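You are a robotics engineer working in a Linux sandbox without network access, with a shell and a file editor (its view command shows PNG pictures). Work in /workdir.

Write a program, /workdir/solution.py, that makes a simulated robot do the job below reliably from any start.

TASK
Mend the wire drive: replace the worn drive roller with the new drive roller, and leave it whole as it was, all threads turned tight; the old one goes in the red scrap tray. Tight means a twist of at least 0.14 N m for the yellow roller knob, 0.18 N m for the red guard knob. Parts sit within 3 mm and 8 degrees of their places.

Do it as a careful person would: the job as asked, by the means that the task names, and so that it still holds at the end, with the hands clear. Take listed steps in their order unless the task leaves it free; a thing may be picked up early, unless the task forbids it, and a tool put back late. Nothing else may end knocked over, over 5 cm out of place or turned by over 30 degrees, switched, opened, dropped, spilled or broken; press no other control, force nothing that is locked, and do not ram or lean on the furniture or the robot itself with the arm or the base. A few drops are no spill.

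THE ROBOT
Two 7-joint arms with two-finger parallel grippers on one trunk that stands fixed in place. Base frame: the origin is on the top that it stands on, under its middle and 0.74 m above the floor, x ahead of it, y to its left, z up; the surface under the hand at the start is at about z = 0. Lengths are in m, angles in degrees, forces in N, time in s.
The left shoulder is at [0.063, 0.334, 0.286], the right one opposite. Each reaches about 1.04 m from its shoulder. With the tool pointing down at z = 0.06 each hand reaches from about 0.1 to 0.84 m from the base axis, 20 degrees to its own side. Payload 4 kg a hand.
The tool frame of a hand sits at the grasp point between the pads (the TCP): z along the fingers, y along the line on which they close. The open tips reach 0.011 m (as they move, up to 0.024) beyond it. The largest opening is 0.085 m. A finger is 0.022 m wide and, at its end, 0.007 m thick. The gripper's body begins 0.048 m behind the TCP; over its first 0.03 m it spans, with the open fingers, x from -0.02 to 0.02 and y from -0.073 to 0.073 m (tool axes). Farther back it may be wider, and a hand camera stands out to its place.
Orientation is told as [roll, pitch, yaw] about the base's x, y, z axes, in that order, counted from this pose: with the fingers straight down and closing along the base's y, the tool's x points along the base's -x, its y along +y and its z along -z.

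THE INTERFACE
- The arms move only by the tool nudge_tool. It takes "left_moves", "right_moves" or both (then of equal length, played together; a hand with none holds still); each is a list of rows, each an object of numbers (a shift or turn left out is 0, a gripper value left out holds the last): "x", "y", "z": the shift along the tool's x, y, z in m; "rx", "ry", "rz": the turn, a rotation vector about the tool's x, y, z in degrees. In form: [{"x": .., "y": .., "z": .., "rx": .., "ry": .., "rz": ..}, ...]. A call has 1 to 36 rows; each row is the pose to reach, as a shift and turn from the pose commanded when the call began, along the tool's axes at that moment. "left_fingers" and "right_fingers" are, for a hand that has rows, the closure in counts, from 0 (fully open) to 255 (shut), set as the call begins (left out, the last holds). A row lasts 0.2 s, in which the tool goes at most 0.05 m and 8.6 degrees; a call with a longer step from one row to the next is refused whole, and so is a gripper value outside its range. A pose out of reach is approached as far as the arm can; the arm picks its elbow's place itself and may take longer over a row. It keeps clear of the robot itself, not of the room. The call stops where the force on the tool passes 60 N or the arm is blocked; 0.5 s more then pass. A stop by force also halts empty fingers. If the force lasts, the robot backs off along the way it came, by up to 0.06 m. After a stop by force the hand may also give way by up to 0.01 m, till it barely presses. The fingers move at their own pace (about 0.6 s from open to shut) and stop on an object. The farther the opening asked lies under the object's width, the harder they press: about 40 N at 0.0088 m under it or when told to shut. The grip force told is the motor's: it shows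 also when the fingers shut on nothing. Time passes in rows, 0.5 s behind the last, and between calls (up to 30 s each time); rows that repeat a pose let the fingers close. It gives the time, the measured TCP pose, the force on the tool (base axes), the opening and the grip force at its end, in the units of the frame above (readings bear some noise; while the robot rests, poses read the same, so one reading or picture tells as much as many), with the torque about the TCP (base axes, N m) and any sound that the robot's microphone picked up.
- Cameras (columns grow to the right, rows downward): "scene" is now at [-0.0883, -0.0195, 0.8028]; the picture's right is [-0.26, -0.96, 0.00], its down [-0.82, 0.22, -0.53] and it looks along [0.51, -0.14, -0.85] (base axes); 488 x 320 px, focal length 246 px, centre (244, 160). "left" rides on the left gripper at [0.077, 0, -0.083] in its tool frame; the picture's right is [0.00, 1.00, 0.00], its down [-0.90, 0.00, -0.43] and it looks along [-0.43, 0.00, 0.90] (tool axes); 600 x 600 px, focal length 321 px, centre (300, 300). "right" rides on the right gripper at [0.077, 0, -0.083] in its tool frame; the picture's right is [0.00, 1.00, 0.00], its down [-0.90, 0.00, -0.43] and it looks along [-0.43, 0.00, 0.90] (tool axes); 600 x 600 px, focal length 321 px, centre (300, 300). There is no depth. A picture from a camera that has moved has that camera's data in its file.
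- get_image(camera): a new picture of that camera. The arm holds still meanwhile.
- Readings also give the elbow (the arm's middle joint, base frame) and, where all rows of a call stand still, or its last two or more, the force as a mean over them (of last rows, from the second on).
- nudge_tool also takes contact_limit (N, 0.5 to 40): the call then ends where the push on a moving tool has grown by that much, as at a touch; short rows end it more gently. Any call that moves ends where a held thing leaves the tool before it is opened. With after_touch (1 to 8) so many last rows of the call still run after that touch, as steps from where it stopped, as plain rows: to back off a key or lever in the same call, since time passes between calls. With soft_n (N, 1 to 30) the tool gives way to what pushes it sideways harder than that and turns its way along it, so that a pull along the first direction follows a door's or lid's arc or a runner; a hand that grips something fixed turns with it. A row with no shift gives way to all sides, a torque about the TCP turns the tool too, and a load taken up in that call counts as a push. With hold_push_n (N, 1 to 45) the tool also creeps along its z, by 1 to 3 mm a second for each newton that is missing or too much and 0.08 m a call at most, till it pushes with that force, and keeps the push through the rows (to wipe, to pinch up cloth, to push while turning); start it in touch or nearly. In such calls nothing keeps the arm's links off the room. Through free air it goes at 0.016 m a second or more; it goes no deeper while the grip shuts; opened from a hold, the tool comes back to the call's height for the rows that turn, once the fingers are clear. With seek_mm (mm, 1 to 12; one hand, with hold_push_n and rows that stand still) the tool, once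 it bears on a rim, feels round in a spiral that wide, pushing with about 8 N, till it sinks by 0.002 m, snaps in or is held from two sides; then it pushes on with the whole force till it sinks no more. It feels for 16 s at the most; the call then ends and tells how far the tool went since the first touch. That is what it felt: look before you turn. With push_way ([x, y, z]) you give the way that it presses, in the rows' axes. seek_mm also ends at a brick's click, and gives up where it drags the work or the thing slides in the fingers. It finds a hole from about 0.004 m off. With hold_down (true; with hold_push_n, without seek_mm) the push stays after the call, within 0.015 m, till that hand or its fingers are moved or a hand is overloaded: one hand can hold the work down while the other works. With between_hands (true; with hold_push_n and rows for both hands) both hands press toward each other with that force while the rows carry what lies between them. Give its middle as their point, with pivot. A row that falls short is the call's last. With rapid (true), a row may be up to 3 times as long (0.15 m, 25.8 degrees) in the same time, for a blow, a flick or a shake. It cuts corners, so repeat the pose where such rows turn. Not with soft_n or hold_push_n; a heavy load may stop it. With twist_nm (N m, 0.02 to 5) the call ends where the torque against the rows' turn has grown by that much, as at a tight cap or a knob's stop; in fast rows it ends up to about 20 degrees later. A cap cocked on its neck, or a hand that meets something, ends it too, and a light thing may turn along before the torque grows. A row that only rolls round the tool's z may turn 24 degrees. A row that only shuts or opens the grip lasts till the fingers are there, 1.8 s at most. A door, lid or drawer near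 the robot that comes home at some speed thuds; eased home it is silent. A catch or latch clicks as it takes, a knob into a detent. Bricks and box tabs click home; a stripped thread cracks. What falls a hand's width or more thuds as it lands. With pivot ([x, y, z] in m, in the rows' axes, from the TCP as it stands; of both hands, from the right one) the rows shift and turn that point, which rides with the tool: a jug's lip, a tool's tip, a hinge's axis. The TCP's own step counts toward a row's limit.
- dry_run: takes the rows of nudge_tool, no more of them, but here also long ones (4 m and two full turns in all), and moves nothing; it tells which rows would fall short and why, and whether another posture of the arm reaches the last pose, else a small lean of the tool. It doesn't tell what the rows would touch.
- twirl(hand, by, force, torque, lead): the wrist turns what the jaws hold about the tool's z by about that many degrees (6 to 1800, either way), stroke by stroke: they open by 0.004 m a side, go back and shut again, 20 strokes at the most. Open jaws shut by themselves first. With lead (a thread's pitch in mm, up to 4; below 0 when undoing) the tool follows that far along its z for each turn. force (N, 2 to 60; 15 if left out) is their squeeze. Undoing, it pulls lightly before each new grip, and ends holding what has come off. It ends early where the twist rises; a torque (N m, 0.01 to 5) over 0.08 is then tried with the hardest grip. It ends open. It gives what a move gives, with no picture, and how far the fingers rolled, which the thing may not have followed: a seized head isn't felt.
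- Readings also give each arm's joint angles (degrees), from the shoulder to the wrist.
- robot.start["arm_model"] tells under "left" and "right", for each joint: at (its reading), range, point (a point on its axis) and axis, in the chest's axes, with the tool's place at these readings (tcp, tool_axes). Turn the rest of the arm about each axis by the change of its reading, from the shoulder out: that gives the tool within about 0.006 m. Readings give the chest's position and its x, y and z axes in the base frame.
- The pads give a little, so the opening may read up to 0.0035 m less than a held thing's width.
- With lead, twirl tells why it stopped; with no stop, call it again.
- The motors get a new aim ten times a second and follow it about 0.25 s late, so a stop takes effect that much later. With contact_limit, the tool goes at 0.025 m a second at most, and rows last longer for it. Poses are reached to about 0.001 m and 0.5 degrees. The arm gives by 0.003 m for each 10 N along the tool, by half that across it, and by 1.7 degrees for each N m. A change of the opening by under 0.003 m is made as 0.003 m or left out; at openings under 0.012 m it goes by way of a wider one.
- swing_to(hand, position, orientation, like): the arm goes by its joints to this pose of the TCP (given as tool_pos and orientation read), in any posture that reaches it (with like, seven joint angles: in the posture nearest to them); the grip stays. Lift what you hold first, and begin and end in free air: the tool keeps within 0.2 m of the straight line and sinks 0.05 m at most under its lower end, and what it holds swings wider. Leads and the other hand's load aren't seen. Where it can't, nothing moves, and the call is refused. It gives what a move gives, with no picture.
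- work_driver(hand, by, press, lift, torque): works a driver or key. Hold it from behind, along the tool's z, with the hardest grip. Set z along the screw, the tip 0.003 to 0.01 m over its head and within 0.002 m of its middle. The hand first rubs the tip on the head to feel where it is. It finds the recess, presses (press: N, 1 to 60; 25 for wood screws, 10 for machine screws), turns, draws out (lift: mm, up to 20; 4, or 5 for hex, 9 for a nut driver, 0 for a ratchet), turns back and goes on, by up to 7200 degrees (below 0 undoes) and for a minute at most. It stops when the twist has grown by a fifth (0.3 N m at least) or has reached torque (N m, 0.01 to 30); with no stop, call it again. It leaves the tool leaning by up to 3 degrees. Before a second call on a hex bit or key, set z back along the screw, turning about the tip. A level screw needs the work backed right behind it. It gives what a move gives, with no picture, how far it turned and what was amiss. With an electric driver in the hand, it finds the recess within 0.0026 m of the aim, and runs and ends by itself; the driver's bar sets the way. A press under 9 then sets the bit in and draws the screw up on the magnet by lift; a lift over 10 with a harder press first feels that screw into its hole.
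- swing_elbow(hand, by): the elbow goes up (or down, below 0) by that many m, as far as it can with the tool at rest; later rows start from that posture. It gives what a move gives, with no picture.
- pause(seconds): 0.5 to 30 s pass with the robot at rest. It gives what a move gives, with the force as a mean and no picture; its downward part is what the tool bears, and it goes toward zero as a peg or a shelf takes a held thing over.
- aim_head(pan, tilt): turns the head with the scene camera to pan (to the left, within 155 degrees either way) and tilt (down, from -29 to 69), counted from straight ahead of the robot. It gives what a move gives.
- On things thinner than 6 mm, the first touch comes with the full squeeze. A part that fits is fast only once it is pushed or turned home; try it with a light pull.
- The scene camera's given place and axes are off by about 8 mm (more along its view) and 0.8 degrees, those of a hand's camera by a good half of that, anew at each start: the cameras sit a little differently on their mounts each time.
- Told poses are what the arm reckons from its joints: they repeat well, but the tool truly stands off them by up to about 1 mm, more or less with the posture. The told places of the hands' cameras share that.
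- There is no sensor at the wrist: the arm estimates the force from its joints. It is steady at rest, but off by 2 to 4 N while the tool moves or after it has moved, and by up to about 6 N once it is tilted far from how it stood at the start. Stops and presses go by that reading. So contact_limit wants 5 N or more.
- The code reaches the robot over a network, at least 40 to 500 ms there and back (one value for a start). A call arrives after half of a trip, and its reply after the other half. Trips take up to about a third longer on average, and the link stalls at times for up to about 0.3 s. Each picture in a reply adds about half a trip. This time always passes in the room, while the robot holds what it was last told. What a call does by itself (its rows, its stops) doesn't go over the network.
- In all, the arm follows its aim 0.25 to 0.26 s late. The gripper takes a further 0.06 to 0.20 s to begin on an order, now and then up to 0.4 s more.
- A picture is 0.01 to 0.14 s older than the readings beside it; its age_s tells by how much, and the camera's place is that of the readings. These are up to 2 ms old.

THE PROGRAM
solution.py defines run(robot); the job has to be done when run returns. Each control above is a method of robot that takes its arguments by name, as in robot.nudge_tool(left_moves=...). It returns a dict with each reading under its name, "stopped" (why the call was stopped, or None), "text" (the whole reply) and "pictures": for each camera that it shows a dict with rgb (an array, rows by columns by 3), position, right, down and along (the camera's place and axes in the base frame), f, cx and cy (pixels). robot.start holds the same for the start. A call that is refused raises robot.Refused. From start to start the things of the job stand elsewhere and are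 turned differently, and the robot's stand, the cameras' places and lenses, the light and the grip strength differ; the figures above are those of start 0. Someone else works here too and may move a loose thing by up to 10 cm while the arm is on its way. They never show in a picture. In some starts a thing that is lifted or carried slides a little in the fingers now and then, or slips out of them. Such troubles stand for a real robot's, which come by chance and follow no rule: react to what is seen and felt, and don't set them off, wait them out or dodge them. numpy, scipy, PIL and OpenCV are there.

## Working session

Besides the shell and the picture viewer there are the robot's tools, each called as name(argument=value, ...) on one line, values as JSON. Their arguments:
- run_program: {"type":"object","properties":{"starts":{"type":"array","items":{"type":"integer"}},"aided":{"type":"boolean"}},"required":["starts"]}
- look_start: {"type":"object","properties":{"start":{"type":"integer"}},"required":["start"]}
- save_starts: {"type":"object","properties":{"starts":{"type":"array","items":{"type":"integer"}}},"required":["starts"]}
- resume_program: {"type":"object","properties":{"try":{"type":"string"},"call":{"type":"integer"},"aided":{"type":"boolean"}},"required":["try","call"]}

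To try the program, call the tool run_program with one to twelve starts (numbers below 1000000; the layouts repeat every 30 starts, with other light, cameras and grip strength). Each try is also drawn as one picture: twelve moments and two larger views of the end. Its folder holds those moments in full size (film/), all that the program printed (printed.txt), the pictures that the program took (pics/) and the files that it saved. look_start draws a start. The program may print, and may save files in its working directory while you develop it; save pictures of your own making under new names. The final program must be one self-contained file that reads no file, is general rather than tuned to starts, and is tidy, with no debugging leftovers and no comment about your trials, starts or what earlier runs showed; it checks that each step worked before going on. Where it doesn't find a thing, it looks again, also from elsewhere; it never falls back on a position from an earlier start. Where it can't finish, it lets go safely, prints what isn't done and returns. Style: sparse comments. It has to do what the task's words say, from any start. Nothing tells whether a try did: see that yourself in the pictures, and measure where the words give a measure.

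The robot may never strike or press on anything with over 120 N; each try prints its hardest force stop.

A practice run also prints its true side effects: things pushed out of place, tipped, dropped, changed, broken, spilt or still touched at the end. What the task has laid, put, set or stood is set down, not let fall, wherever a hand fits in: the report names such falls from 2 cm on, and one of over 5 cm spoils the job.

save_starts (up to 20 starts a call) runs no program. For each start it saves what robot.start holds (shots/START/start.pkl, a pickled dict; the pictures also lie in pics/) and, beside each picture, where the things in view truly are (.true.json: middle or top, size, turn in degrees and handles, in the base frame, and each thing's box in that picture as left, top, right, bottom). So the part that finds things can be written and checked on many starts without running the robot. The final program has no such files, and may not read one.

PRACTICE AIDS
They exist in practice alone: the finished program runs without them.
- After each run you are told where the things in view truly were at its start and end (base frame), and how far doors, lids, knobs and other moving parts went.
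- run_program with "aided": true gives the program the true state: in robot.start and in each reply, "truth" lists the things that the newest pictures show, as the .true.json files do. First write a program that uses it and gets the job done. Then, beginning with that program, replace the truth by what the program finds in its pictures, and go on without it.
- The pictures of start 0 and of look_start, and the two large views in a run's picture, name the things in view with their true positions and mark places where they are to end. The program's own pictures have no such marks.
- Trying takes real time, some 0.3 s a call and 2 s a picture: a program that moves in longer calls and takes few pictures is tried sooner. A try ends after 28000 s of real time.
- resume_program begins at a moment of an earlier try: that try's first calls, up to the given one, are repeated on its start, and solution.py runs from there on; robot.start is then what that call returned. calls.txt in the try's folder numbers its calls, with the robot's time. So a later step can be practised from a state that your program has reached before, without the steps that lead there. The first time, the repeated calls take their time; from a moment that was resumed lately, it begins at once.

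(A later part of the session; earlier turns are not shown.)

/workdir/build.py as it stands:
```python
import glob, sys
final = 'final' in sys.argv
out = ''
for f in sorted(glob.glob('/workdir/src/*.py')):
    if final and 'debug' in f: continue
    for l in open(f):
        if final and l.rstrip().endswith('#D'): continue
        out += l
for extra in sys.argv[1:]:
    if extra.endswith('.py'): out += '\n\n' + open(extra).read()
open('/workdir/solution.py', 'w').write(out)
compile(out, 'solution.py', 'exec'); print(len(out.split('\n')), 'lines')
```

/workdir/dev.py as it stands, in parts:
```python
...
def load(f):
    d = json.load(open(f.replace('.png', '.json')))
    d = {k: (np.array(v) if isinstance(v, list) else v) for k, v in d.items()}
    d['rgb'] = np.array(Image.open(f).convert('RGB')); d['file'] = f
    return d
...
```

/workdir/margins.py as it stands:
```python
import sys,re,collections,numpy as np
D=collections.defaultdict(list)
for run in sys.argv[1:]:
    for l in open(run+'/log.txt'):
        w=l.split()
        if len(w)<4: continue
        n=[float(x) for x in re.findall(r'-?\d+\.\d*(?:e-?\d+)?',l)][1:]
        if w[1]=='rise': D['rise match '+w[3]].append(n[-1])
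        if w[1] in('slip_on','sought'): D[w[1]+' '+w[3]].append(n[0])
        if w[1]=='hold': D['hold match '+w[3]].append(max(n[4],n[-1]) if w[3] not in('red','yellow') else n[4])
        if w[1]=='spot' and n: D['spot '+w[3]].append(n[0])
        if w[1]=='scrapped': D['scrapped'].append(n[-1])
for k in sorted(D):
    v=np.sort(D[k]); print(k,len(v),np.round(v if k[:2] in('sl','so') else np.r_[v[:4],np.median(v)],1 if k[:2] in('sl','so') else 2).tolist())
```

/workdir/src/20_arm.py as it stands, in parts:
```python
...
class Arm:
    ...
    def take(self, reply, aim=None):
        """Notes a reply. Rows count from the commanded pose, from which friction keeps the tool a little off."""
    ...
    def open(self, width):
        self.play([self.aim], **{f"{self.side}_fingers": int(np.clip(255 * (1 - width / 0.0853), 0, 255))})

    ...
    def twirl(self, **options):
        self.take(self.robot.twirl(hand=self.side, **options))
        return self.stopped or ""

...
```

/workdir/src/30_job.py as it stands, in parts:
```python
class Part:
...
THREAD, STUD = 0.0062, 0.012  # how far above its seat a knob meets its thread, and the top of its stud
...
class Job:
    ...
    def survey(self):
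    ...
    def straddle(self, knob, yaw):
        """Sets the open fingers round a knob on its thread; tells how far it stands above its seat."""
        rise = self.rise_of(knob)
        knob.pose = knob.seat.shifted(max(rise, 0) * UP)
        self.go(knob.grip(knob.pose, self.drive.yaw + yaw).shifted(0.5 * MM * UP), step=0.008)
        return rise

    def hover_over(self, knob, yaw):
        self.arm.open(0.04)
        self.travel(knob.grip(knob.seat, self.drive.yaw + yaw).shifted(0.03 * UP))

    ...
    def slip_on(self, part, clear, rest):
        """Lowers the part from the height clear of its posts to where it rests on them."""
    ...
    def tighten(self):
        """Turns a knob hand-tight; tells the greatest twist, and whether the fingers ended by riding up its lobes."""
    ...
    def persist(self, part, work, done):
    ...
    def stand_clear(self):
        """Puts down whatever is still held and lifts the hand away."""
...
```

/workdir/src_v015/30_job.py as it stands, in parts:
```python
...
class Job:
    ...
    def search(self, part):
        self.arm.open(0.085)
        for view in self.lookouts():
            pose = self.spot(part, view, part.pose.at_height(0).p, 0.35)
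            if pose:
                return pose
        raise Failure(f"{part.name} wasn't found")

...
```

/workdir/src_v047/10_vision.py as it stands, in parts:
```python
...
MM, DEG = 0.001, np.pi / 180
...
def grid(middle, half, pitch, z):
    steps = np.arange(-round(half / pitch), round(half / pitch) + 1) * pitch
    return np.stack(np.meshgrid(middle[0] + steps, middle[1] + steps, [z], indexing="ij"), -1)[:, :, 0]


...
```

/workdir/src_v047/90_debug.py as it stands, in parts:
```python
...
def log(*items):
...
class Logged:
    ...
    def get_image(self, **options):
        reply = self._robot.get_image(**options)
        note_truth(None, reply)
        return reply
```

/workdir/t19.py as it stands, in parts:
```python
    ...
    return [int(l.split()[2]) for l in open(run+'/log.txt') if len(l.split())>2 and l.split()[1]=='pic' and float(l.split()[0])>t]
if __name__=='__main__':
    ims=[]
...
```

run_program(starts=[210,211,212,213,214,215,216,217,218,219,220,221])

```text
start 210: the program ran to its end; ended at 1301 s after 379 calls; force stops 0; side effects: none; picture: runs/047_start210/film.png
truly, at the start (base frame, m): new drive roller middle [0.244, -0.007, 0.006], turned 36.0 degrees; clear roller guard middle [0.325, -0.115, 0.108], turned -90.0 degrees; yellow roller knob middle [0.325, -0.115, 0.097], turned -90.0 degrees; red guard knob middle [0.325, -0.06, 0.122], turned -90.0 degrees; worn drive roller middle [0.325, -0.115, 0.082], turned -90.0 degrees; red scrap tray top [0.3, -0.34, 0.004], turned -90.0 degrees; drive leaflet middle [0.517, -0.076, 0.133], turned -96.0 degrees; red scrap tray middle [0.3, -0.34, 0.015], turned -90.0 degrees; mains rocker middle [0.395, 0.205, 0.017], turned -110.0 degrees; blue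 pointer knob middle [0.317, 0.205, 0.011], turned -130.0 degrees; yellow lamp lens middle [0.37, 0.28, 0.019], turned -90.0 degrees
truly, at the end (base frame, m): new drive roller middle [0.325, -0.115, 0.082], turned 91.0 degrees; clear roller guard middle [0.325, -0.115, 0.108], turned -91.0 degrees; yellow roller knob middle [0.325, -0.115, 0.097], turned -15.0 degrees; red guard knob middle [0.325, -0.06, 0.123], turned 57.0 degrees; worn drive roller middle [0.314, -0.339, 0.01], turned -90.0 degrees; red scrap tray top [0.3, -0.34, 0.004], turned -90.0 degrees; drive leaflet middle [0.517, -0.076, 0.133], turned -96.0 degrees; panel leaflet middle [0.579, 0.465, 0.133], turned -90.0 degrees; blue pointer knob middle [0.317, 0.205, 0.011], turned -130.0 degrees; mains rocker middle [0.395, 0.205, 0.017], turned -110.0 degrees; red cable socket middle [0.24, 0.205, 0.017], turned -90.0 degrees; red scrap tray middle [0.3, -0.34, 0.015], turned -90.0 degrees; yellow lamp lens middle [0.37, 0.28, 0.019], turned -90.0 degrees
The yellow knob took a twist of 0.49 N m.
The red knob took a twist of 0.42 N m.
Done: the new roller is fitted, both knobs are tight and the worn roller is in the tray.

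start 211: the program ran to its end; ended at 1209 s after 363 calls; force stops 0; side effects: none; picture: runs/047_start211/film.png
truly, at the start (base frame, m): new drive roller middle [0.358, 0.024, 0.006], turned -10.0 degrees; clear roller guard middle [0.375, -0.165, 0.108], turned -90.0 degrees; yellow roller knob middle [0.375, -0.165, 0.097], turned -90.0 degrees; red guard knob middle [0.375, -0.11, 0.122], turned -90.0 degrees; worn drive roller middle [0.375, -0.165, 0.082], turned -90.0 degrees; red scrap tray top [0.35, -0.39, 0.004], turned -90.0 degrees; drive leaflet middle [0.582, -0.155, 0.133], turned -88.0 degrees; mains rocker middle [0.445, 0.155, 0.017], turned -110.0 degrees; red scrap tray middle [0.35, -0.39, 0.015], turned -90.0 degrees; blue pointer knob middle [0.367, 0.155, 0.011], turned -130.0 degrees; yellow lamp lens middle [0.42, 0.23, 0.019], turned -90.0 degrees; green lamp lens middle [0.375, 0.23, 0.019], turned -90.0 degrees; red cable socket middle [0.29, 0.155, 0.017], turned -90.0 degrees
truly, at the end (base frame, m): new drive roller middle [0.375, -0.165, 0.082], turned 91.0 degrees; clear roller guard middle [0.375, -0.165, 0.108], turned -90.0 degrees; yellow roller knob middle [0.375, -0.165, 0.097], turned -74.0 degrees; red guard knob middle [0.375, -0.11, 0.123], turned 134.0 degrees; worn drive roller middle [0.362, -0.389, 0.01], turned -89.0 degrees; red scrap tray top [0.35, -0.39, 0.004], turned -90.0 degrees; drive leaflet middle [0.582, -0.155, 0.133], turned -88.0 degrees; blue pointer knob middle [0.367, 0.155, 0.011], turned -130.0 degrees; mains rocker middle [0.445, 0.155, 0.017], turned -110.0 degrees; red cable socket middle [0.29, 0.155, 0.017], turned -90.0 degrees; red scrap tray middle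 [0.35, -0.39, 0.015], turned -90.0 degrees; panel leaflet middle [0.629, 0.415, 0.133], turned -90.0 degrees; green lamp lens middle [0.375, 0.23, 0.019], turned -90.0 degrees; yellow lamp lens middle [0.42, 0.23, 0.019], turned -90.0 degrees
The yellow knob took a twist of 0.55 N m.
The red knob took a twist of 0.49 N m.
Done: the new roller is fitted, both knobs are tight and the worn roller is in the tray.

start 212: the program ran to its end; ended at 1236 s after 364 calls; force stops 0; side effects: none; picture: runs/047_start212/film.png
truly, at the start (base frame, m): new drive roller middle [0.259, -0.123, 0.006], turned -98.0 degrees; clear roller guard middle [0.375, -0.165, 0.108], turned -90.0 degrees; yellow roller knob middle [0.375, -0.165, 0.097], turned -90.0 degrees; red guard knob middle [0.375, -0.11, 0.122], turned -90.0 degrees; worn drive roller middle [0.375, -0.165, 0.082], turned -90.0 degrees; red scrap tray top [0.35, -0.39, 0.004], turned -90.0 degrees; red scrap tray middle [0.35, -0.39, 0.015], turned -90.0 degrees; drive leaflet middle [0.599, -0.161, 0.133], turned -88.0 degrees; mains rocker middle [0.445, 0.155, 0.017], turned -110.0 degrees
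truly, at the end (base frame, m): new drive roller middle [0.375, -0.165, 0.082], turned -90.0 degrees; clear roller guard middle [0.375, -0.165, 0.108], turned -91.0 degrees; yellow roller knob middle [0.375, -0.165, 0.097], turned 73.0 degrees; red guard knob middle [0.375, -0.11, 0.123], turned 53.0 degrees; worn drive roller middle [0.361, -0.389, 0.01], turned -84.0 degrees; red scrap tray top [0.35, -0.39, 0.004], turned -90.0 degrees; drive leaflet middle [0.599, -0.161, 0.133], turned -88.0 degrees; blue pointer knob middle [0.367, 0.155, 0.011], turned -130.0 degrees; mains rocker middle [0.445, 0.155, 0.017], turned -110.0 degrees; red cable socket middle [0.29, 0.155, 0.017], turned -90.0 degrees; red scrap tray middle [0.35, -0.39, 0.015], turned -90.0 degrees; panel leaflet middle [0.629, 0.415, 0.133], turned -90.0 degrees; green lamp lens middle [0.375, 0.23, 0.019], turned -90.0 degrees; panel fuse middle [0.33, 0.23, 0.023], turned 180.0 degrees; yellow lamp lens middle [0.42, 0.23, 0.019], turned -90.0 degrees
The yellow knob took a twist of 0.61 N m.
The red knob took a twist of 0.33 N m.
Done: the new roller is fitted, both knobs are tight and the worn roller is in the tray.

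start 213: the program ran to its end; ended at 1233 s after 372 calls; force stops 0; side effects: none; picture: runs/047_start213/film.png
truly, at the start (base frame, m): new drive roller middle [0.237, -0.081, 0.006], turned 19.0 degrees; clear roller guard middle [0.325, -0.165, 0.108], turned -90.0 degrees; yellow roller knob middle [0.325, -0.165, 0.097], turned -90.0 degrees; red guard knob middle [0.325, -0.11, 0.122], turned -90.0 degrees; worn drive roller middle [0.325, -0.165, 0.082], turned -90.0 degrees; red scrap tray top [0.3, -0.39, 0.004], turned -90.0 degrees; drive leaflet middle [0.533, -0.179, 0.133], turned -101.0 degrees; red scrap tray middle [0.3, -0.39, 0.015], turned -90.0 degrees; mains rocker middle [0.395, 0.155, 0.017], turned -110.0 degrees; blue pointer knob middle [0.317, 0.155, 0.011], turned -130.0 degrees; yellow lamp lens middle [0.37, 0.23, 0.019], turned -90.0 degrees
truly, at the end (base frame, m): new drive roller middle [0.325, -0.165, 0.082], turned 0.0 degrees; clear roller guard middle [0.325, -0.165, 0.108], turned -90.0 degrees; yellow roller knob middle [0.325, -0.165, 0.097], turned 165.0 degrees; red guard knob middle [0.325, -0.11, 0.123], turned 56.0 degrees; worn drive roller middle [0.311, -0.389, 0.01], turned -90.0 degrees; red scrap tray top [0.3, -0.39, 0.004], turned -90.0 degrees; drive leaflet middle [0.533, -0.179, 0.133], turned -101.0 degrees; panel leaflet middle [0.579, 0.415, 0.133], turned -90.0 degrees; blue pointer knob middle [0.317, 0.155, 0.011], turned -130.0 degrees; mains rocker middle [0.395, 0.155, 0.017], turned -110.0 degrees; red cable socket middle [0.24, 0.155, 0.017], turned -90.0 degrees; red scrap tray middle [0.3, -0.39, 0.015], turned -90.0 degrees; green lamp lens middle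 [0.325, 0.23, 0.019], turned -90.0 degrees; panel fuse middle [0.28, 0.23, 0.023], turned 180.0 degrees; yellow lamp lens middle [0.37, 0.23, 0.019], turned -90.0 degrees
The yellow knob took a twist of 0.50 N m.
The red knob took a twist of 0.35 N m.
Done: the new roller is fitted, both knobs are tight and the worn roller is in the tray.

start 214: the program ran to its end; ended at 1295 s after 364 calls; force stops 0; side effects: none; picture: runs/047_start214/film.png
truly, at the start (base frame, m): new drive roller middle [0.228, -0.032, 0.006], turned 135.0 degrees; clear roller guard middle [0.375, -0.115, 0.108], turned -90.0 degrees; yellow roller knob middle [0.375, -0.115, 0.097], turned -90.0 degrees; red guard knob middle [0.375, -0.06, 0.122], turned -90.0 degrees; worn drive roller middle [0.375, -0.115, 0.082], turned -90.0 degrees; red scrap tray top [0.35, -0.34, 0.004], turned -90.0 degrees; red scrap tray middle [0.35, -0.34, 0.015], turned -90.0 degrees; drive leaflet middle [0.567, -0.091, 0.133], turned -78.0 degrees; mains rocker middle [0.445, 0.205, 0.017], turned -110.0 degrees
truly, at the end (base frame, m): new drive roller middle [0.375, -0.115, 0.082], turned 180.0 degrees; clear roller guard middle [0.375, -0.115, 0.108], turned -91.0 degrees; yellow roller knob middle [0.375, -0.115, 0.097], turned 87.0 degrees; red guard knob middle [0.375, -0.06, 0.123], turned 60.0 degrees; worn drive roller middle [0.36, -0.341, 0.01], turned -90.0 degrees; red scrap tray top [0.35, -0.34, 0.004], turned -90.0 degrees; drive leaflet middle [0.567, -0.091, 0.133], turned -78.0 degrees; blue pointer knob middle [0.367, 0.205, 0.011], turned -130.0 degrees; mains rocker middle [0.445, 0.205, 0.017], turned -110.0 degrees; red cable socket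 middle [0.29, 0.205, 0.017], turned -90.0 degrees; red scrap tray middle [0.35, -0.34, 0.015], turned -90.0 degrees; panel leaflet middle [0.629, 0.465, 0.133], turned -90.0 degrees; green lamp lens middle [0.375, 0.28, 0.019], turned -90.0 degrees; panel fuse middle [0.33, 0.28, 0.023], turned 180.0 degrees; yellow lamp lens middle [0.42, 0.28, 0.019], turned -90.0 degrees
The yellow knob took a twist of 0.54 N m.
The red knob took a twist of 0.30 N m.
Done: the new roller is fitted, both knobs are tight and the worn roller is in the tray.

start 215: the program ran to its end; ended at 1208 s after 370 calls; force stops 0; side effects: none; picture: runs/047_start215/film.png
truly, at the start (base frame, m): new drive roller middle [0.198, -0.027, 0.006], turned 173.0 degrees; clear roller guard middle [0.275, -0.115, 0.108], turned -90.0 degrees; yellow roller knob middle [0.275, -0.115, 0.097], turned -90.0 degrees; red guard knob middle [0.275, -0.06, 0.122], turned -90.0 degrees; red scrap tray top [0.25, -0.34, 0.004], turned -90.0 degrees; drive leaflet middle [0.478, -0.216, 0.133], turned -89.0 degrees; red scrap tray middle [0.25, -0.34, 0.015], turned -90.0 degrees; mains rocker middle [0.345, 0.205, 0.017], turned -110.0 degrees
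truly, at the end (base frame, m): new drive roller middle [0.275, -0.115, 0.082], turned 180.0 degrees; clear roller guard middle [0.275, -0.115, 0.108], turned -91.0 degrees; yellow roller knob middle [0.275, -0.115, 0.097], turned 74.0 degrees; red guard knob middle [0.275, -0.06, 0.123], turned 54.0 degrees; worn drive roller middle [0.261, -0.34, 0.01], turned -90.0 degrees; red scrap tray top [0.25, -0.34, 0.004], turned -90.0 degrees; drive leaflet middle [0.478, -0.216, 0.133], turned -89.0 degrees; panel leaflet middle [0.529, 0.465, 0.133], turned -90.0 degrees; blue pointer knob middle [0.267, 0.205, 0.011], turned -130.0 degrees; mains rocker middle [0.345, 0.205, 0.017], turned -110.0 degrees; red cable socket middle [0.19, 0.205, 0.017], turned -90.0 degrees; red scrap tray middle [0.25, -0.34, 0.015], turned -90.0 degrees
The yellow knob took a twist of 0.66 N m.
The red knob took a twist of 0.46 N m.
Done: the new roller is fitted, both knobs are tight and the worn roller is in the tray.

start 216: the program ran to its end; ended at 1209 s after 359 calls; force stops 0; side effects: none; picture: runs/047_start216/film.png
truly, at the start (base frame, m): new drive roller middle [0.111, 0.005, 0.006], turned -56.0 degrees; clear roller guard middle [0.325, -0.165, 0.108], turned -90.0 degrees; yellow roller knob middle [0.325, -0.165, 0.097], turned -90.0 degrees; red guard knob middle [0.325, -0.11, 0.122], turned -90.0 degrees; worn drive roller middle [0.325, -0.165, 0.082], turned -90.0 degrees; red scrap tray top [0.3, -0.39, 0.004], turned -90.0 degrees; drive leaflet middle [0.53, -0.126, 0.133], turned -79.0 degrees; red scrap tray middle [0.3, -0.39, 0.015], turned -90.0 degrees; mains rocker middle [0.395, 0.155, 0.017], turned -110.0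 degrees; blue pointer knob middle [0.317, 0.155, 0.011], turned -130.0 degrees; yellow lamp lens middle [0.37, 0.23, 0.019], turned -90.0 degrees; red cable socket middle [0.24, 0.155, 0.017], turned -90.0 degrees; green lamp lens middle [0.325, 0.23, 0.019], turned -90.0 degrees
truly, at the end (base frame, m): new drive roller middle [0.325, -0.165, 0.082], turned 0.0 degrees; clear roller guard middle [0.325, -0.166, 0.108], turned -91.0 degrees; yellow roller knob middle [0.325, -0.165, 0.097], turned -135.0 degrees; red guard knob middle [0.325, -0.11, 0.123], turned 58.0 degrees; worn drive roller middle [0.313, -0.391, 0.01], turned -90.0 degrees; red scrap tray top [0.3, -0.39, 0.004], turned -90.0 degrees; drive leaflet middle [0.53, -0.126, 0.133], turned -79.0 degrees; panel leaflet middle [0.579, 0.415, 0.133], turned -90.0 degrees; blue pointer knob middle [0.317, 0.155, 0.011], turned -130.0 degrees; mains rocker middle [0.395, 0.155, 0.017], turned -110.0 degrees; red cable socket middle [0.24, 0.155, 0.017], turned -90.0 degrees; red scrap tray middle [0.3, -0.39, 0.015], turned -90.0 degrees; green lamp lens middle [0.325, 0.23, 0.019], turned -90.0 degrees; panel fuse middle [0.28, 0.23, 0.023], turned 180.0 degrees; yellow lamp lens middle [0.37, 0.23, 0.019], turned -90.0 degrees
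The yellow knob took a twist of 0.43 N m.
The red knob took a twist of 0.30 N m.
Done: the new roller is fitted, both knobs are tight and the worn roller is in the tray.

start 217: the program ran to its end; ended at 1206 s after 364 calls; force stops 0; side effects: none; picture: runs/047_start217/film.png
truly, at the start (base frame, m): new drive roller middle [0.292, -0.094, 0.006], turned -164.0 degrees; clear roller guard middle [0.375, -0.165, 0.108], turned -90.0 degrees; yellow roller knob middle [0.375, -0.165, 0.097], turned -90.0 degrees; red guard knob middle [0.375, -0.11, 0.122], turned -90.0 degrees; worn drive roller middle [0.375, -0.165, 0.082], turned -90.0 degrees; red scrap tray top [0.35, -0.39, 0.004], turned -90.0 degrees; drive leaflet middle [0.597, -0.201, 0.133], turned -95.0 degrees; mains rocker middle [0.445, 0.155, 0.017], turned -110.0 degrees; blue pointer knob middle [0.367, 0.155, 0.011], turned -130.0 degrees; yellow lamp lens middle [0.42, 0.23, 0.019], turned -90.0 degrees; red scrap tray middle [0.35, -0.39, 0.015], turned -90.0 degrees; green lamp lens middle [0.375, 0.23, 0.019], turned -90.0 degrees; red cable socket middle [0.29, 0.155, 0.017], turned -90.0 degrees
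truly, at the end (base frame, m): new drive roller middle [0.375, -0.165, 0.082], turned -179.0 degrees; clear roller guard middle [0.375, -0.165, 0.108], turned -90.0 degrees; yellow roller knob middle [0.375, -0.165, 0.097], turned 89.0 degrees; red guard knob middle [0.375, -0.11, 0.123], turned 44.0 degrees; worn drive roller middle [0.362, -0.39, 0.01], turned -90.0 degrees; red scrap tray top [0.35, -0.39, 0.004], turned -90.0 degrees; drive leaflet middle [0.597, -0.201, 0.133], turned -95.0 degrees; blue pointer knob middle [0.367, 0.155, 0.011], turned -130.0 degrees; mains rocker middle [0.445, 0.155, 0.017], turned -110.0 degrees; red cable socket middle [0.29, 0.155, 0.017], turned -90.0 degrees; red scrap tray middle [0.35, -0.39, 0.015], turned -90.0 degrees; panel leaflet middle [0.629, 0.415, 0.133], turned -90.0 degrees; green lamp lens middle [0.375, 0.23, 0.019], turned -90.0 degrees; yellow lamp lens middle [0.42, 0.23, 0.019], turned -90.0 degrees
The yellow knob took a twist of 0.67 N m.
The red knob took a twist of 0.59 N m.
Done: the new roller is fitted, both knobs are tight and the worn roller is in the tray.

start 218: the program ran to its end; ended at 1333 s after 408 calls; force stops 0; side effects: none; picture: runs/047_start218/film.png
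truly, at the start (base frame, m): new drive roller middle [0.39, -0.049, 0.006], turned -178.0 degrees; clear roller guard middle [0.375, -0.165, 0.108], turned -90.0 degrees; yellow roller knob middle [0.375, -0.165, 0.097], turned -90.0 degrees; red guard knob middle [0.375, -0.11, 0.122], turned -90.0 degrees; worn drive roller middle [0.375, -0.165, 0.082], turned -90.0 degrees; red scrap tray top [0.35, -0.39, 0.004], turned -90.0 degrees; red scrap tray middle [0.35, -0.39, 0.015], turned -90.0 degrees; drive leaflet middle [0.628, -0.234, 0.133], turned -90.0 degrees; mains rocker middle [0.445, 0.155, 0.017], turned -110.0 degrees; blue pointer knob middle [0.367, 0.155, 0.011], turned -130.0 degrees; red cable socket middle [0.29, 0.155, 0.017], turned -90.0 degrees
truly, at the end (base frame, m): new drive roller middle [0.375, -0.165, 0.082], turned -90.0 degrees; clear roller guard middle [0.375, -0.165, 0.108], turned -91.0 degrees; yellow roller knob middle [0.375, -0.165, 0.097], turned 49.0 degrees; red guard knob middle [0.375, -0.11, 0.123], turned 57.0 degrees; worn drive roller middle [0.362, -0.389, 0.01], turned -90.0 degrees; red scrap tray top [0.35, -0.39, 0.004], turned -90.0 degrees; drive leaflet middle [0.628, -0.234, 0.133], turned -90.0 degrees; blue pointer knob middle [0.367, 0.155, 0.011], turned -130.0 degrees; mains rocker middle [0.445, 0.155, 0.017], turned -110.0 degrees; red cable socket middle [0.29, 0.155, 0.017], turned -90.0 degrees; red scrap tray middle [0.35, -0.39, 0.015], turned -90.0 degrees; panel leaflet middle [0.629, 0.415, 0.133], turned -90.0 degrees; green lamp lens middle [0.375, 0.23, 0.019], turned -90.0 degrees; panel fuse middle [0.33, 0.23, 0.023], turned 180.0 degrees; yellow lamp lens middle [0.42, 0.23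, 0.019], turned -90.0 degrees
  641.5 FAILURE the new roller sits askew in the fingers
  672.0 located the new roller [418.37  -9.78   0.  ] 0.322 0.000 False
The yellow knob took a twist of 0.52 N m.
The red knob took a twist of 0.34 N m.
Done: the new roller is fitted, both knobs are tight and the worn roller is in the tray.

start 219: the program ran to its end; ended at 1357 s after 373 calls; force stops 0; side effects: none; picture: runs/047_start219/film.png
truly, at the start (base frame, m): new drive roller middle [0.127, 0.103, 0.006], turned -112.0 degrees; clear roller guard middle [0.325, -0.115, 0.108], turned -90.0 degrees; yellow roller knob middle [0.325, -0.115, 0.097], turned -90.0 degrees; red guard knob middle [0.325, -0.06, 0.122], turned -90.0 degrees; worn drive roller middle [0.325, -0.115, 0.082], turned -90.0 degrees; red scrap tray top [0.3, -0.34, 0.004], turned -90.0 degrees; drive leaflet middle [0.509, -0.077, 0.133], turned -90.0 degrees; mains rocker middle [0.395, 0.205, 0.017], turned -110.0 degrees; red scrap tray middle [0.3, -0.34, 0.015], turned -90.0 degrees
truly, at the end (base frame, m): new drive roller middle [0.325, -0.115, 0.082], turned -90.0 degrees; clear roller guard middle [0.325, -0.115, 0.108], turned -90.0 degrees; yellow roller knob middle [0.325, -0.115, 0.097], turned 41.0 degrees; red guard knob middle [0.325, -0.06, 0.123], turned 59.0 degrees; worn drive roller middle [0.311, -0.339, 0.01], turned -90.0 degrees; red scrap tray top [0.3, -0.34, 0.004], turned -90.0 degrees; drive leaflet middle [0.509, -0.077, 0.133], turned -90.0 degrees; panel leaflet middle [0.579, 0.465, 0.133], turned -90.0 degrees; blue pointer knob middle [0.317, 0.205, 0.011], turned -130.0 degrees; mains rocker middle [0.395, 0.205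, 0.017], turned -110.0 degrees; red cable socket middle [0.24, 0.205, 0.017], turned -90.0 degrees; red scrap tray middle [0.3, -0.34, 0.015], turned -90.0 degrees; yellow lamp lens middle [0.37, 0.28, 0.019], turned -90.0 degrees; green lamp lens middle [0.325, 0.28, 0.019], turned -90.0 degrees; panel fuse middle [0.28, 0.28, 0.023], turned 180.0 degrees
The yellow knob took a twist of 0.44 N m.
The red knob took a twist of 0.38 N m.
Done: the new roller is fitted, both knobs are tight and the worn roller is in the tray.

start 220: the program ran to its end; ended at 1218 s after 371 calls; force stops 0; side effects: none; picture: runs/047_start220/film.png
truly, at the start (base frame, m): new drive roller middle [0.192, -0.15, 0.006], turned 137.0 degrees; clear roller guard middle [0.375, -0.165, 0.108], turned -90.0 degrees; yellow roller knob middle [0.375, -0.165, 0.097], turned -90.0 degrees; red guard knob middle [0.375, -0.11, 0.122], turned -90.0 degrees; worn drive roller middle [0.375, -0.165, 0.082], turned -90.0 degrees; red scrap tray top [0.35, -0.39, 0.004], turned -90.0 degrees; drive leaflet middle [0.584, -0.186, 0.133], turned -87.0 degrees; red scrap tray middle [0.35, -0.39, 0.015], turned -90.0 degrees; mains rocker middle [0.445, 0.155, 0.017], turned -110.0 degrees; blue pointer knob middle [0.367, 0.155, 0.011], turned -130.0 degrees
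truly, at the end (base frame, m): new drive roller middle [0.375, -0.165, 0.082], turned -180.0 degrees; clear roller guard middle [0.375, -0.165, 0.108], turned -90.0 degrees; yellow roller knob middle [0.375, -0.165, 0.097], turned 44.0 degrees; red guard knob middle [0.375, -0.11, 0.123], turned 57.0 degrees; worn drive roller middle [0.363, -0.391, 0.01], turned -90.0 degrees; red scrap tray top [0.35, -0.39, 0.004], turned -90.0 degrees; drive leaflet middle [0.584, -0.186, 0.133], turned -87.0 degrees; blue pointer knob middle [0.367, 0.155, 0.011], turned -130.0 degrees; mains rocker middle [0.445, 0.155, 0.017], turned -110.0 degrees; red cable socket middle [0.29, 0.155, 0.017], turned -90.0 degrees; red scrap tray middle [0.35, -0.39, 0.015], turned -90.0 degrees; panel leaflet middle [0.629, 0.415, 0.133], turned -90.0 degrees; green lamp lens middle [0.375, 0.23, 0.019], turned -90.0 degrees; panel fuse middle [0.33, 0.23, 0.023], turned 180.0 degrees; yellow lamp lens middle [0.42, 0.23, 0.019], turned -90.0 degrees
The yellow knob took a twist of 0.45 N m.
The red knob took a twist of 0.40 N m.
Done: the new roller is fitted, both knobs are tight and the worn roller is in the tray.

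start 221: the program ran to its end; ended at 1340 s after 372 calls; force stops 0; side effects: none; picture: runs/047_start221/film.png
truly, at the start (base frame, m): new drive roller middle [0.219, 0.025, 0.006], turned -111.0 degrees; clear roller guard middle [0.325, -0.115, 0.108], turned -90.0 degrees; yellow roller knob middle [0.325, -0.115, 0.097], turned -90.0 degrees; red guard knob middle [0.325, -0.06, 0.122], turned -90.0 degrees; worn drive roller middle [0.325, -0.115, 0.082], turned -90.0 degrees; red scrap tray top [0.3, -0.34, 0.004], turned -90.0 degrees; drive leaflet middle [0.548, -0.114, 0.133], turned -94.0 degrees; red scrap tray middle [0.3, -0.34, 0.015], turned -90.0 degrees; mains rocker middle [0.395, 0.205, 0.017], turned -110.0 degrees
truly, at the end (base frame, m): new drive roller middle [0.325, -0.115, 0.082], turned -90.0 degrees; clear roller guard middle [0.325, -0.115, 0.108], turned -90.0 degrees; yellow roller knob middle [0.325, -0.115, 0.097], turned 115.0 degrees; red guard knob middle [0.325, -0.06, 0.123], turned 58.0 degrees; worn drive roller middle [0.312, -0.341, 0.01], turned -90.0 degrees; red scrap tray top [0.3, -0.34, 0.004], turned -90.0 degrees; drive leaflet middle [0.548, -0.114, 0.133], turned -94.0 degrees; panel leaflet middle [0.579, 0.465, 0.133], turned -90.0 degrees; blue pointer knob middle [0.317, 0.205, 0.011], turned -130.0 degrees; mains rocker middle [0.395, 0.205, 0.017], turned -110.0 degrees; red cable socket middle [0.24, 0.205, 0.017], turned -90.0 degrees; red scrap tray middle [0.3, -0.34, 0.015], turned -90.0 degrees; yellow lamp lens middle [0.37, 0.28, 0.019], turned -90.0 degrees; green lamp lens middle [0.325, 0.28, 0.019], turned -90.0 degrees; panel fuse middle [0.28, 0.28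, 0.023], turned 180.0 degrees
The yellow knob took a twist of 0.55 N m.
The red knob took a twist of 0.31 N m.
Done: the new roller is fitted, both knobs are tight and the worn roller is in the tray.
```

View /workdir/runs/047_start218/film.png

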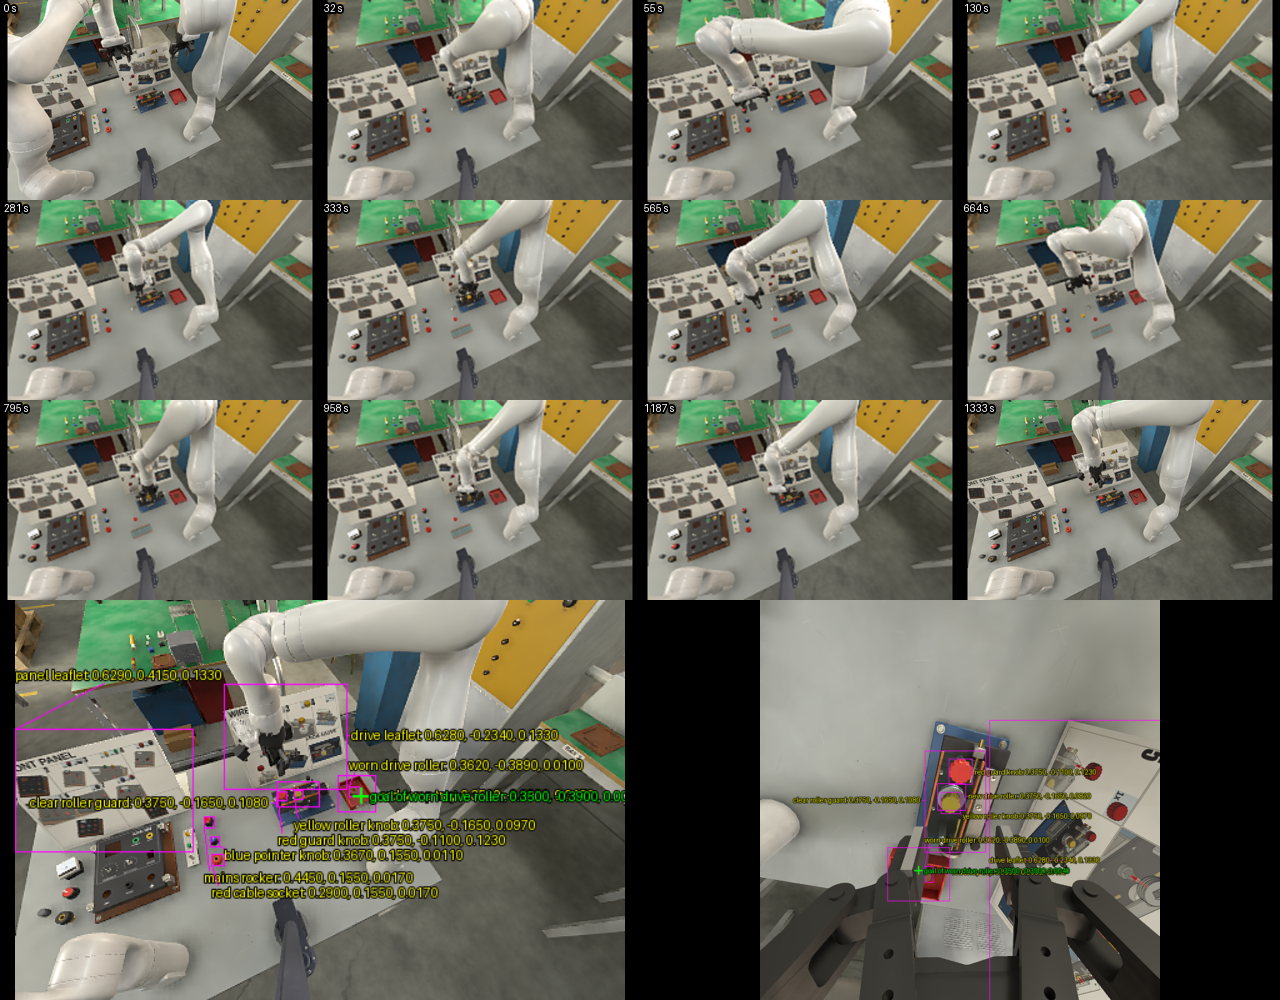

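```bash
cd /workdir; python margins.py runs/047_* 2>&1 | cut -c1-200 | tail -20; for r in 214 216 221; do grep " tight " runs/047_start$r/log.txt | tail -1 | cut -c1-260; done; grep -h -c sought runs/047_*/log.txt | tr '\n' ' '; grep -E "pick the new|hold the new|slid" runs/047_start218/log.txt | cut -c1-150
```

```text
hold match guard 60 [0.57, 0.67, 0.68, 0.77, 0.86]
hold match new 38 [0.68, 0.71, 0.72, 0.76, 0.83]
hold match red 60 [0.79, 0.79, 0.8, 0.8, 0.87]
hold match worn 24 [0.78, 0.84, 0.84, 0.85, 0.89]
hold match yellow 60 [0.77, 0.78, 0.78, 0.79, 0.85]
rise match guard 24 [0.8, 0.8, 0.8, 0.8, 0.84]
rise match new 12 [0.72, 0.73, 0.73, 0.75, 0.8]
rise match red 108 [0.85, 0.86, 0.86, 0.86, 0.92]
rise match worn 12 [0.84, 0.86, 0.86, 0.86, 0.87]
rise match yellow 111 [0.77, 0.8, 0.81, 0.81, 0.9]
scrapped 12 [0.89, 0.9, 0.93, 0.93, 0.94]
slip_on guard 12 [-1.0, -0.7, -0.3, -0.3, -0.2, -0.2, -0.2, -0.1, -0.1, 0.1, 0.1, 0.1]
slip_on new 12 [-0.2, -0.2, -0.1, -0.1, -0.1, -0.1, -0.0, -0.0, -0.0, 0.0, 0.1, 0.3]
slip_on red 12 [-1.1, -0.4, -0.4, -0.4, -0.3, -0.2, -0.2, -0.1, -0.1, -0.1, -0.0, 4.8]
slip_on yellow 12 [-0.3, -0.2, -0.1, -0.0, -0.0, 0.2, 0.2, 0.3, 0.4, 5.0, 5.4, 5.5]
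sought red 1 [-1.1]
sought yellow 3 [-0.2, -0.1, 0.1]
spot Guard 50 [0.67, 0.8, 0.8, 0.81, 0.89]
spot Knob 98 [0.91, 0.92, 0.94, 0.94, 0.97]
spot Roller 68 [0.58, 0.68, 0.76, 0.77, 0.88]
 1291.7 tight 0.113 (14 16 5 -8 -13 1 13 25 13 24 16 24 16 23 31 9 26 13 21 28 35 47 21 19 31 35 17 19 5 29 29 22 11 -4 8 23 25 20 15 16 -5 2 2 9 4 12 15 30)
 1206.1 tight -0.124 (11 7 13 -3 6 -2 -3 -5 -13 -8 -13 -7 12 8 10 20 19 26 24 12 25 18 39 36 28 23 24 17 16 9 23 7 4 2 11 14 12 15 17 15 18 19 20 15 15 2 16 18)
 1336.5 tight 0.010 (23 -8 -6 -11 -8 -2 7 9 31 23 18 31 7 21 21 22 28 34 28 34 33 23 30 16 18 21 20 17 17 14 14 14 5 6 -1 4 -8 -1 1 13 15 14 10 10 10 13 11 21)
1 0 0 2 0 0 0 0 1 0 0 0   318.5 slid the guard [-0.25  0.03 23.9 ] 0.789 0.938
  625.2 pick the new roller None
  633.5 pick the new roller ([451.   -38.17  27.39] -84.972 20.000 0.006)
  638.7 hold the new roller [ 1.89 -0.15 28.6 ] 89.970 0.903
  646.1 hold the new roller [ 1.9  -0.16 28.6 ] 90.164 0.904
  681.9 pick the new roller ([418.39  -9.89  25.  ] -90.044 0.000 0.006)
  687.8 hold the new roller [-0.08 -0.17 25.5 ] 90.179 0.768
  696.1 hold the new roller [ 0.01 -0.14 25.5 ] 89.948 0.819
  698.1 hold the new roller [-0.07 -0.15 25.5 ] 90.265 0.845
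```

```bash
cd /workdir && cat x_tight2.py; ls -d runs/02[7-9]_* runs/03[0-3]_*; for d in runs/033_*; do echo $d; tail -c 600 $d/printed.txt; done; python - <<'EOF'
import json,glob
f=sorted(glob.glob('/workdir/shots/0/pics/*.true.json'))[0]
d=json.load(open(f)); d=d if isinstance(d,list) else d.get('things',d)
for t in d:
    if 'knob' in t['name'] and ('guard' in t['name'] or 'roller' in t['name']) or 'clear' in t['name']: print({k:v for k,v in t.items() if k!='box'})
EOF
```

```text
_screw_on = Job.screw_on
def screw_on(self, knob):
    _screw_on(self, knob)
    name = "red guard knob" if knob is self.red else "yellow roller knob"
    def yaw():
        return next(t for t in self.robot.get_image(camera="right")["truth"] if name in t["name"])["yaw"]
    yaws = [yaw()]
    for _ in range(3):
        self.straddle(knob, 0)
        self.arm.twirl(by=90, force=60, lead=1.0, torque=1.5)
        yaws.append(yaw())
    self.arm.shut(); log("T", name, self.arm["grasp_force"], yaws); self.arm.open(0.04)
Job.screw_on = screw_on
runs/027_start125
runs/028_start125
runs/029_start0
runs/029_start10
runs/029_start121
runs/029_start125
runs/029_start129
runs/029_start133
runs/029_start137
runs/029_start141
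runs/029_start145
runs/029_start149
runs/029_start4
runs/029_start8
runs/030_start137
runs/031_start137
runs/032_start121
runs/033_start125
runs/033_start133
runs/033_start137
runs/033_start149
runs/033_start125
  662.7 FAILURE the new roller slipped out of the fingers
  687.5 located the new roller [194.44 -35.67   0.  ] -7.352 0.000 False
The yellow knob took a twist of 0.33 N m.
The red knob took a twist of 0.38 N m.
Done: the new roller is fitted, both knobs are tight and the worn roller is in the tray.
runs/033_start133
The yellow knob took a twist of 0.34 N m.
The red knob took a twist of 0.37 N m.
Done: the new roller is fitted, both knobs are tight and the worn roller is in the tray.
runs/033_start137
The yellow knob took a twist of 0.43 N m.
The red knob took a twist of 0.37 N m.
Done: the new roller is fitted, both knobs are tight and the worn roller is in the tray.
runs/033_start149
The yellow knob took a twist of 0.40 N m.
The red knob took a twist of 0.38 N m.
Done: the new roller is fitted, both knobs are tight and the worn roller is in the tray.
{'name': 'clear roller guard', 'centre': [0.325, -0.115, 0.108], 'size': [0.136, 0.054, 0.012], 'yaw': -90.0, 'tilt': 0, 'foot_top_z': [0.102, 0.114]}
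{'name': 'yellow roller knob', 'centre': [0.325, -0.115, 0.097], 'size': [0.027, 0.027, 0.017], 'yaw': -90.0, 'tilt': 0, 'foot_top_z': [0.088, 0.105]}
{'name': 'red guard knob', 'centre': [0.325, -0.06, 0.122], 'size': [0.027, 0.027, 0.017], 'yaw': -90.0, 'tilt': 0, 'foot_top_z': [0.114, 0.131]}
```

```bash
cd /workdir && for d in runs/033_* runs/030_* runs/032_*; do echo $d; grep " T " $d/log.txt | cut -c1-230 | head -8; done; cat x_tight.py | head -50
```

```text
runs/033_start125
 1009.2 T yellow roller knob 31.700 (75.000 75.000 75.000 75.000)
 1340.7 T red guard knob 31.500 (64.000 62.000 61.000 60.000)
runs/033_start133
  940.8 T yellow roller knob 33.800 (15.000 15.000 15.000 15.000)
 1265.0 T red guard knob 34.100 (67.000 61.000 60.000 59.000)
runs/033_start137
  941.0 T yellow roller knob 42.100 (-88.000 -88.000 -88.000 -88.000)
 1268.5 T red guard knob 41.200 (64.000 54.000 52.000 51.000)
runs/033_start149
  948.8 T yellow roller knob 35.400 (61.000 61.000 61.000 61.000)
 1291.9 T red guard knob 36.400 (63.000 60.000 59.000 58.000)
runs/030_start137
  809.9 T start (-60.000 0.099)
  867.2 T twirl 0.100 (-43.000 0.097) -161.500 115.300 (fingers rolled: 682.0 strokes: 6 stopped: the twist at the wrist rose to the torque asked for)
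  886.1 T twirl 0.100 (-55.000 0.097) -11.100 115.300 (fingers rolled: 11.0 strokes: 2 stopped: the twist at the wrist rose to the torque asked for)
  899.6 T twirl 0.150 (-56.000 0.097) 0.100 115.400 (fingers rolled: 0.0 strokes: 2 stopped: the twist at the wrist rose to the torque asked for)
  913.0 T twirl 0.150 (-55.000 0.097) -0.600 115.400 (fingers rolled: 0.0 strokes: 2 stopped: the twist at the wrist rose to the torque asked for)
  926.2 T twirl 0.200 (-57.000 0.097) -2.300 115.300 (fingers rolled: 1.0 strokes: 2 stopped: the twist at the wrist rose to the torque asked for)
  940.0 T twirl 0.200 (-57.000 0.097) -2.700 115.100 (fingers rolled: 1.0 strokes: 2 stopped: the twist at the wrist rose to the torque asked for)
  953.7 T twirl 0.250 (-58.000 0.097) -8.400 115.100 (fingers rolled: 1.0 strokes: 2 stopped: the twist at the wrist rose to the torque asked for)
runs/032_start121
 1072.2 T start (45.000 0.124)
 1129.8 T twirl 0.100 (58.000 0.123) -166.800 139.800 (fingers rolled: 683.0 strokes: 6 stopped: the twist at the wrist rose to the torque asked for)
 1147.9 T twirl 0.100 (56.000 0.123) 0.400 141.700 (fingers rolled: 0.0 strokes: 2 stopped: the twist at the wrist rose to the torque asked for)
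 1161.5 T twirl 0.150 (48.000 0.123) -5.000 141.700 (fingers rolled: 0.0 strokes: 2 stopped: the twist at the wrist rose to the torque asked for)
 1174.9 T twirl 0.150 (45.000 0.123) 0.000 141.700 (fingers rolled: 1.0 strokes: 2 stopped: the twist at the wrist rose to the torque asked for)
 1187.9 T twirl 0.200 (44.000 0.123) -0.800 141.700 (fingers rolled: 0.0 strokes: 2 stopped: the twist at the wrist rose to the torque asked for)
 1201.1 T twirl 0.200 (42.000 0.123) -2.000 141.500 (fingers rolled: 1.0 strokes: 2 stopped: the twist at the wrist rose to the torque asked for)
 1214.3 T twirl 0.250 (42.000 0.123) -2.100 141.400 (fingers rolled: 1.0 strokes: 2 stopped: the twist at the wrist rose to the torque asked for)
def run(robot):
    arm = Arm(robot, "right")
    name = "red guard knob" if arm.pose.p[2] > 0.13 else "yellow roller knob"
    def yaw():
        r = robot.get_image(camera="right")
        t = next(t for t in r["truth"] if name in t["name"])
        return t["yaw"], t["centre"][2]
    def extra():
        return [l for l in arm.reply["text"].split("\n") if not l.startswith(("t:", "left_", "right_", "chest", "head pan", "left joints", "right joints"))]
    log("T start", yaw())
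    for T in (0.1, 0.1, 0.15, 0.15, 0.2, 0.2, 0.25, 0.25, 0.3, 0.3, 0.35, 0.35, 0.4, 0.4, 0.5, 0.5, 0.7, 1.0):
        arm.twirl(by=720 if T == 0.1 else 90, force=35, lead=1.0, torque=T)
        log("T twirl", T, yaw(), arm["orientation"][2], arm["tool_pos"][2] * 1e3, extra())
        arm.move(tool_pose([*arm.pose.p[:2], 0.1415 if "red" in name else 0.1155], 0))
    arm.shut(); log("T grip", arm["grasp_force"])
    arm.open(0.04)
```

```bash
cd /workdir && cat > x_seat2.py <<'EOF'
def run(robot):
    robot = Logged(robot); job = Job(robot); job.survey()
    red, yellow, guard, worn, new = job.parts
    def truth(name="red guard knob"):
        t = next(t for t in robot.get_image(camera="right")["truth"] if name in t["name"])
        return f'{t["yaw"]:.0f}/{t["foot_top_z"][0]*1e3:.0f}/{t["centre"][2]*1e3:.0f}'
    def probe(label):
        out = [truth()]
        for _ in range(2):
            job.straddle(red, 0); job.arm.twirl(by=90, force=60, lead=1.0, torque=1.5); out.append(truth())
        rises = [job.straddle(red, 0) * 1e3 for _ in range(2)]
        print(label, *out, "rise %.2f" % np.mean(rises))
    def refit(label):
        job.take(red); job.slip_on(red, STUD, THREAD); job.straddle(red, 0)
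        out = [truth()]
        for _ in range(9):
            stop = job.arm.twirl(by=720, force=35, lead=1.0, torque=0.25); out.append(truth())
            if job.straddle(red, 0) < 1.2 * MM and stop: break
        print(label, "turns", *out, "twist %.2f" % job.tighten()[0]); red.pose = red.seat
        probe(label)
    job.hover_over(red, 0); job.straddle(red, 0)
    print("orig", truth(), "twist %.2f" % job.tighten()[0]); probe("orig"); red.pose = red.seat
    job.persist(red, job.take_off, Part.on_table)
    refit("same guard")
    job.persist(red, job.take_off, Part.on_table)
    job.persist(guard, job.take_off, Part.on_table)
    refit("no guard")
    job.persist(red, job.take_off, Part.on_table)
    job.persist(guard, job.mount, Part.seated)
    refit("refitted")
    job.stand_clear()
EOF
python build.py x_seat2.py
```

```text
1402 lines
```

run_program(starts=[216], aided=true)

```text
start 216: the program ran to its end; ended at 1951 s after 613 calls; force stops 0; side effects: none; picture: runs/048_start216/film.png
truly, at the start (base frame, m): new drive roller middle [0.111, 0.005, 0.006], turned -56.0 degrees; clear roller guard middle [0.325, -0.165, 0.108], turned -90.0 degrees; yellow roller knob middle [0.325, -0.165, 0.097], turned -90.0 degrees; red guard knob middle [0.325, -0.11, 0.122], turned -90.0 degrees; worn drive roller middle [0.325, -0.165, 0.082], turned -90.0 degrees; red scrap tray top [0.3, -0.39, 0.004], turned -90.0 degrees; drive leaflet middle [0.53, -0.126, 0.133], turned -79.0 degrees; red scrap tray middle [0.3, -0.39, 0.015], turned -90.0 degrees; mains rocker middle [0.395, 0.155, 0.017], turned -110.0 degrees; blue pointer knob middle [0.317, 0.155, 0.011], turned -130.0 degrees; yellow lamp lens middle [0.37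, 0.23, 0.019], turned -90.0 degrees; red cable socket middle [0.24, 0.155, 0.017], turned -90.0 degrees; green lamp lens middle [0.325, 0.23, 0.019], turned -90.0 degrees
truly, at the end (base frame, m): new drive roller middle [0.111, 0.005, 0.006], turned -56.0 degrees; clear roller guard middle [0.325, -0.164, 0.108], turned -91.0 degrees; yellow roller knob middle [0.325, -0.165, 0.097], turned -90.0 degrees; red guard knob middle [0.325, -0.11, 0.123], turned -94.0 degrees; worn drive roller middle [0.325, -0.165, 0.082], turned -90.0 degrees; red scrap tray top [0.3, -0.39, 0.004], turned -90.0 degrees; drive leaflet middle [0.53, -0.126, 0.133], turned -79.0 degrees; panel leaflet middle [0.579, 0.415, 0.133], turned -90.0 degrees; blue pointer knob middle [0.317, 0.155, 0.011], turned -130.0 degrees; mains rocker middle [0.395, 0.155, 0.017], turned -110.0 degrees; red cable socket middle [0.24, 0.155, 0.017], turned -90.0 degrees; red scrap tray middle [0.3, -0.39, 0.015], turned -90.0 degrees; green lamp lens middle [0.325, 0.23, 0.019], turned -90.0 degrees; panel fuse middle [0.28, 0.23, 0.023], turned 180.0 degrees; yellow lamp lens middle [0.37, 0.23, 0.019], turned -90.0 degrees
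orig -90/114/122 twist 0.65
orig -113/114/122 -113/114/122 -114/114/122 rise -0.23
same guard turns -1/120/128 -1/118/126 -2/116/124 -2/114/122 -17/114/122 twist 0.55
same guard -29/114/122 -29/114/122 -30/114/122 rise -0.30
  731.2 FAILURE the red knob slipped out of the fingers
  745.4 located the red knob [ 324.29 -109.71  114.  ] 0.112 0.000 True
no guard turns 119/120/128 119/118/126 119/116/124 121/114/122 twist 0.43
no guard 119/114/122 118/114/122 118/114/122 rise -0.40
 1345.1 FAILURE the red knob slipped out of the fingers
 1359.5 located the red knob [ 324.29 -109.71  114.  ] 0.112 0.000 True
refitted turns -77/120/128 -76/118/126 -76/116/124 -79/114/123 twist 0.37
refitted -93/114/123 -93/114/123 -94/114/123 rise -0.26
```

```bash
cd /workdir && cat > traces.py <<'EOF'
import sys,re,numpy as np
import matplotlib; matplotlib.use('Agg'); import matplotlib.pyplot as plt
from scipy.ndimage import uniform_filter1d as uf
def traces(run):
    L=[l for l in open(f'runs/{run}/log.txt') if ' dry ' not in l]; out=[]
    for i,l in enumerate(L):
        if ' tight ' in l:
            rows=[m for m in L[i-58:i] if m.split()[1]=='r']
            T=np.array([float(re.search(r'Tz (\S+)',m).group(1)) for m in rows]); W=np.array([float(re.search(r' w (\S+)',m).group(1)) for m in rows])
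            Y=np.array([float(re.findall(r'-?\d+\.\d+',m)[6]) for m in rows]); Z=float(re.findall(r'-?\d+\.\d+',rows[20])[3])
            out.append((T,W,Y,Z))
    return out
if __name__=='__main__':
    items=[(r,k,t) for r in sys.argv[1:] for k,t in enumerate(traces(r))]
    fig,ax=plt.subplots((len(items)+3)//4,4,figsize=(14,2.6*((len(items)+3)//4)),squeeze=False)
    for a,(r,k,(T,W,Y,Z)) in zip(ax.flat,items):
        a.plot(Y,T,'.',ms=3); a.plot(Y,uf(T,5)); a.plot(Y[8:-1],(W[8:-1]-.025)*300,'k'); a.set_title(f'{r[-3:]} #{k} z{Z:.4f}',fontsize=9); a.set_ylim(-.4,.9); a.invert_xaxis(); a.grid()
    plt.tight_layout(); plt.savefig('view/traces.png',dpi=80)
EOF
python traces.py 048_start216 047_start214 047_start216 047_start217 047_start221
```

```text
Traceback (most recent call last):
  File "/workdir/traces.py", line 2, in <module>
    import matplotlib; matplotlib.use('Agg'); import matplotlib.pyplot as plt
    ^^^^^^^^^^^^^^^^^
ModuleNotFoundError: No module named 'matplotlib'
```

View /workdir/view/traces.png

```text
The path /workdir/view/traces.png does not exist. Please provide a valid path.
```

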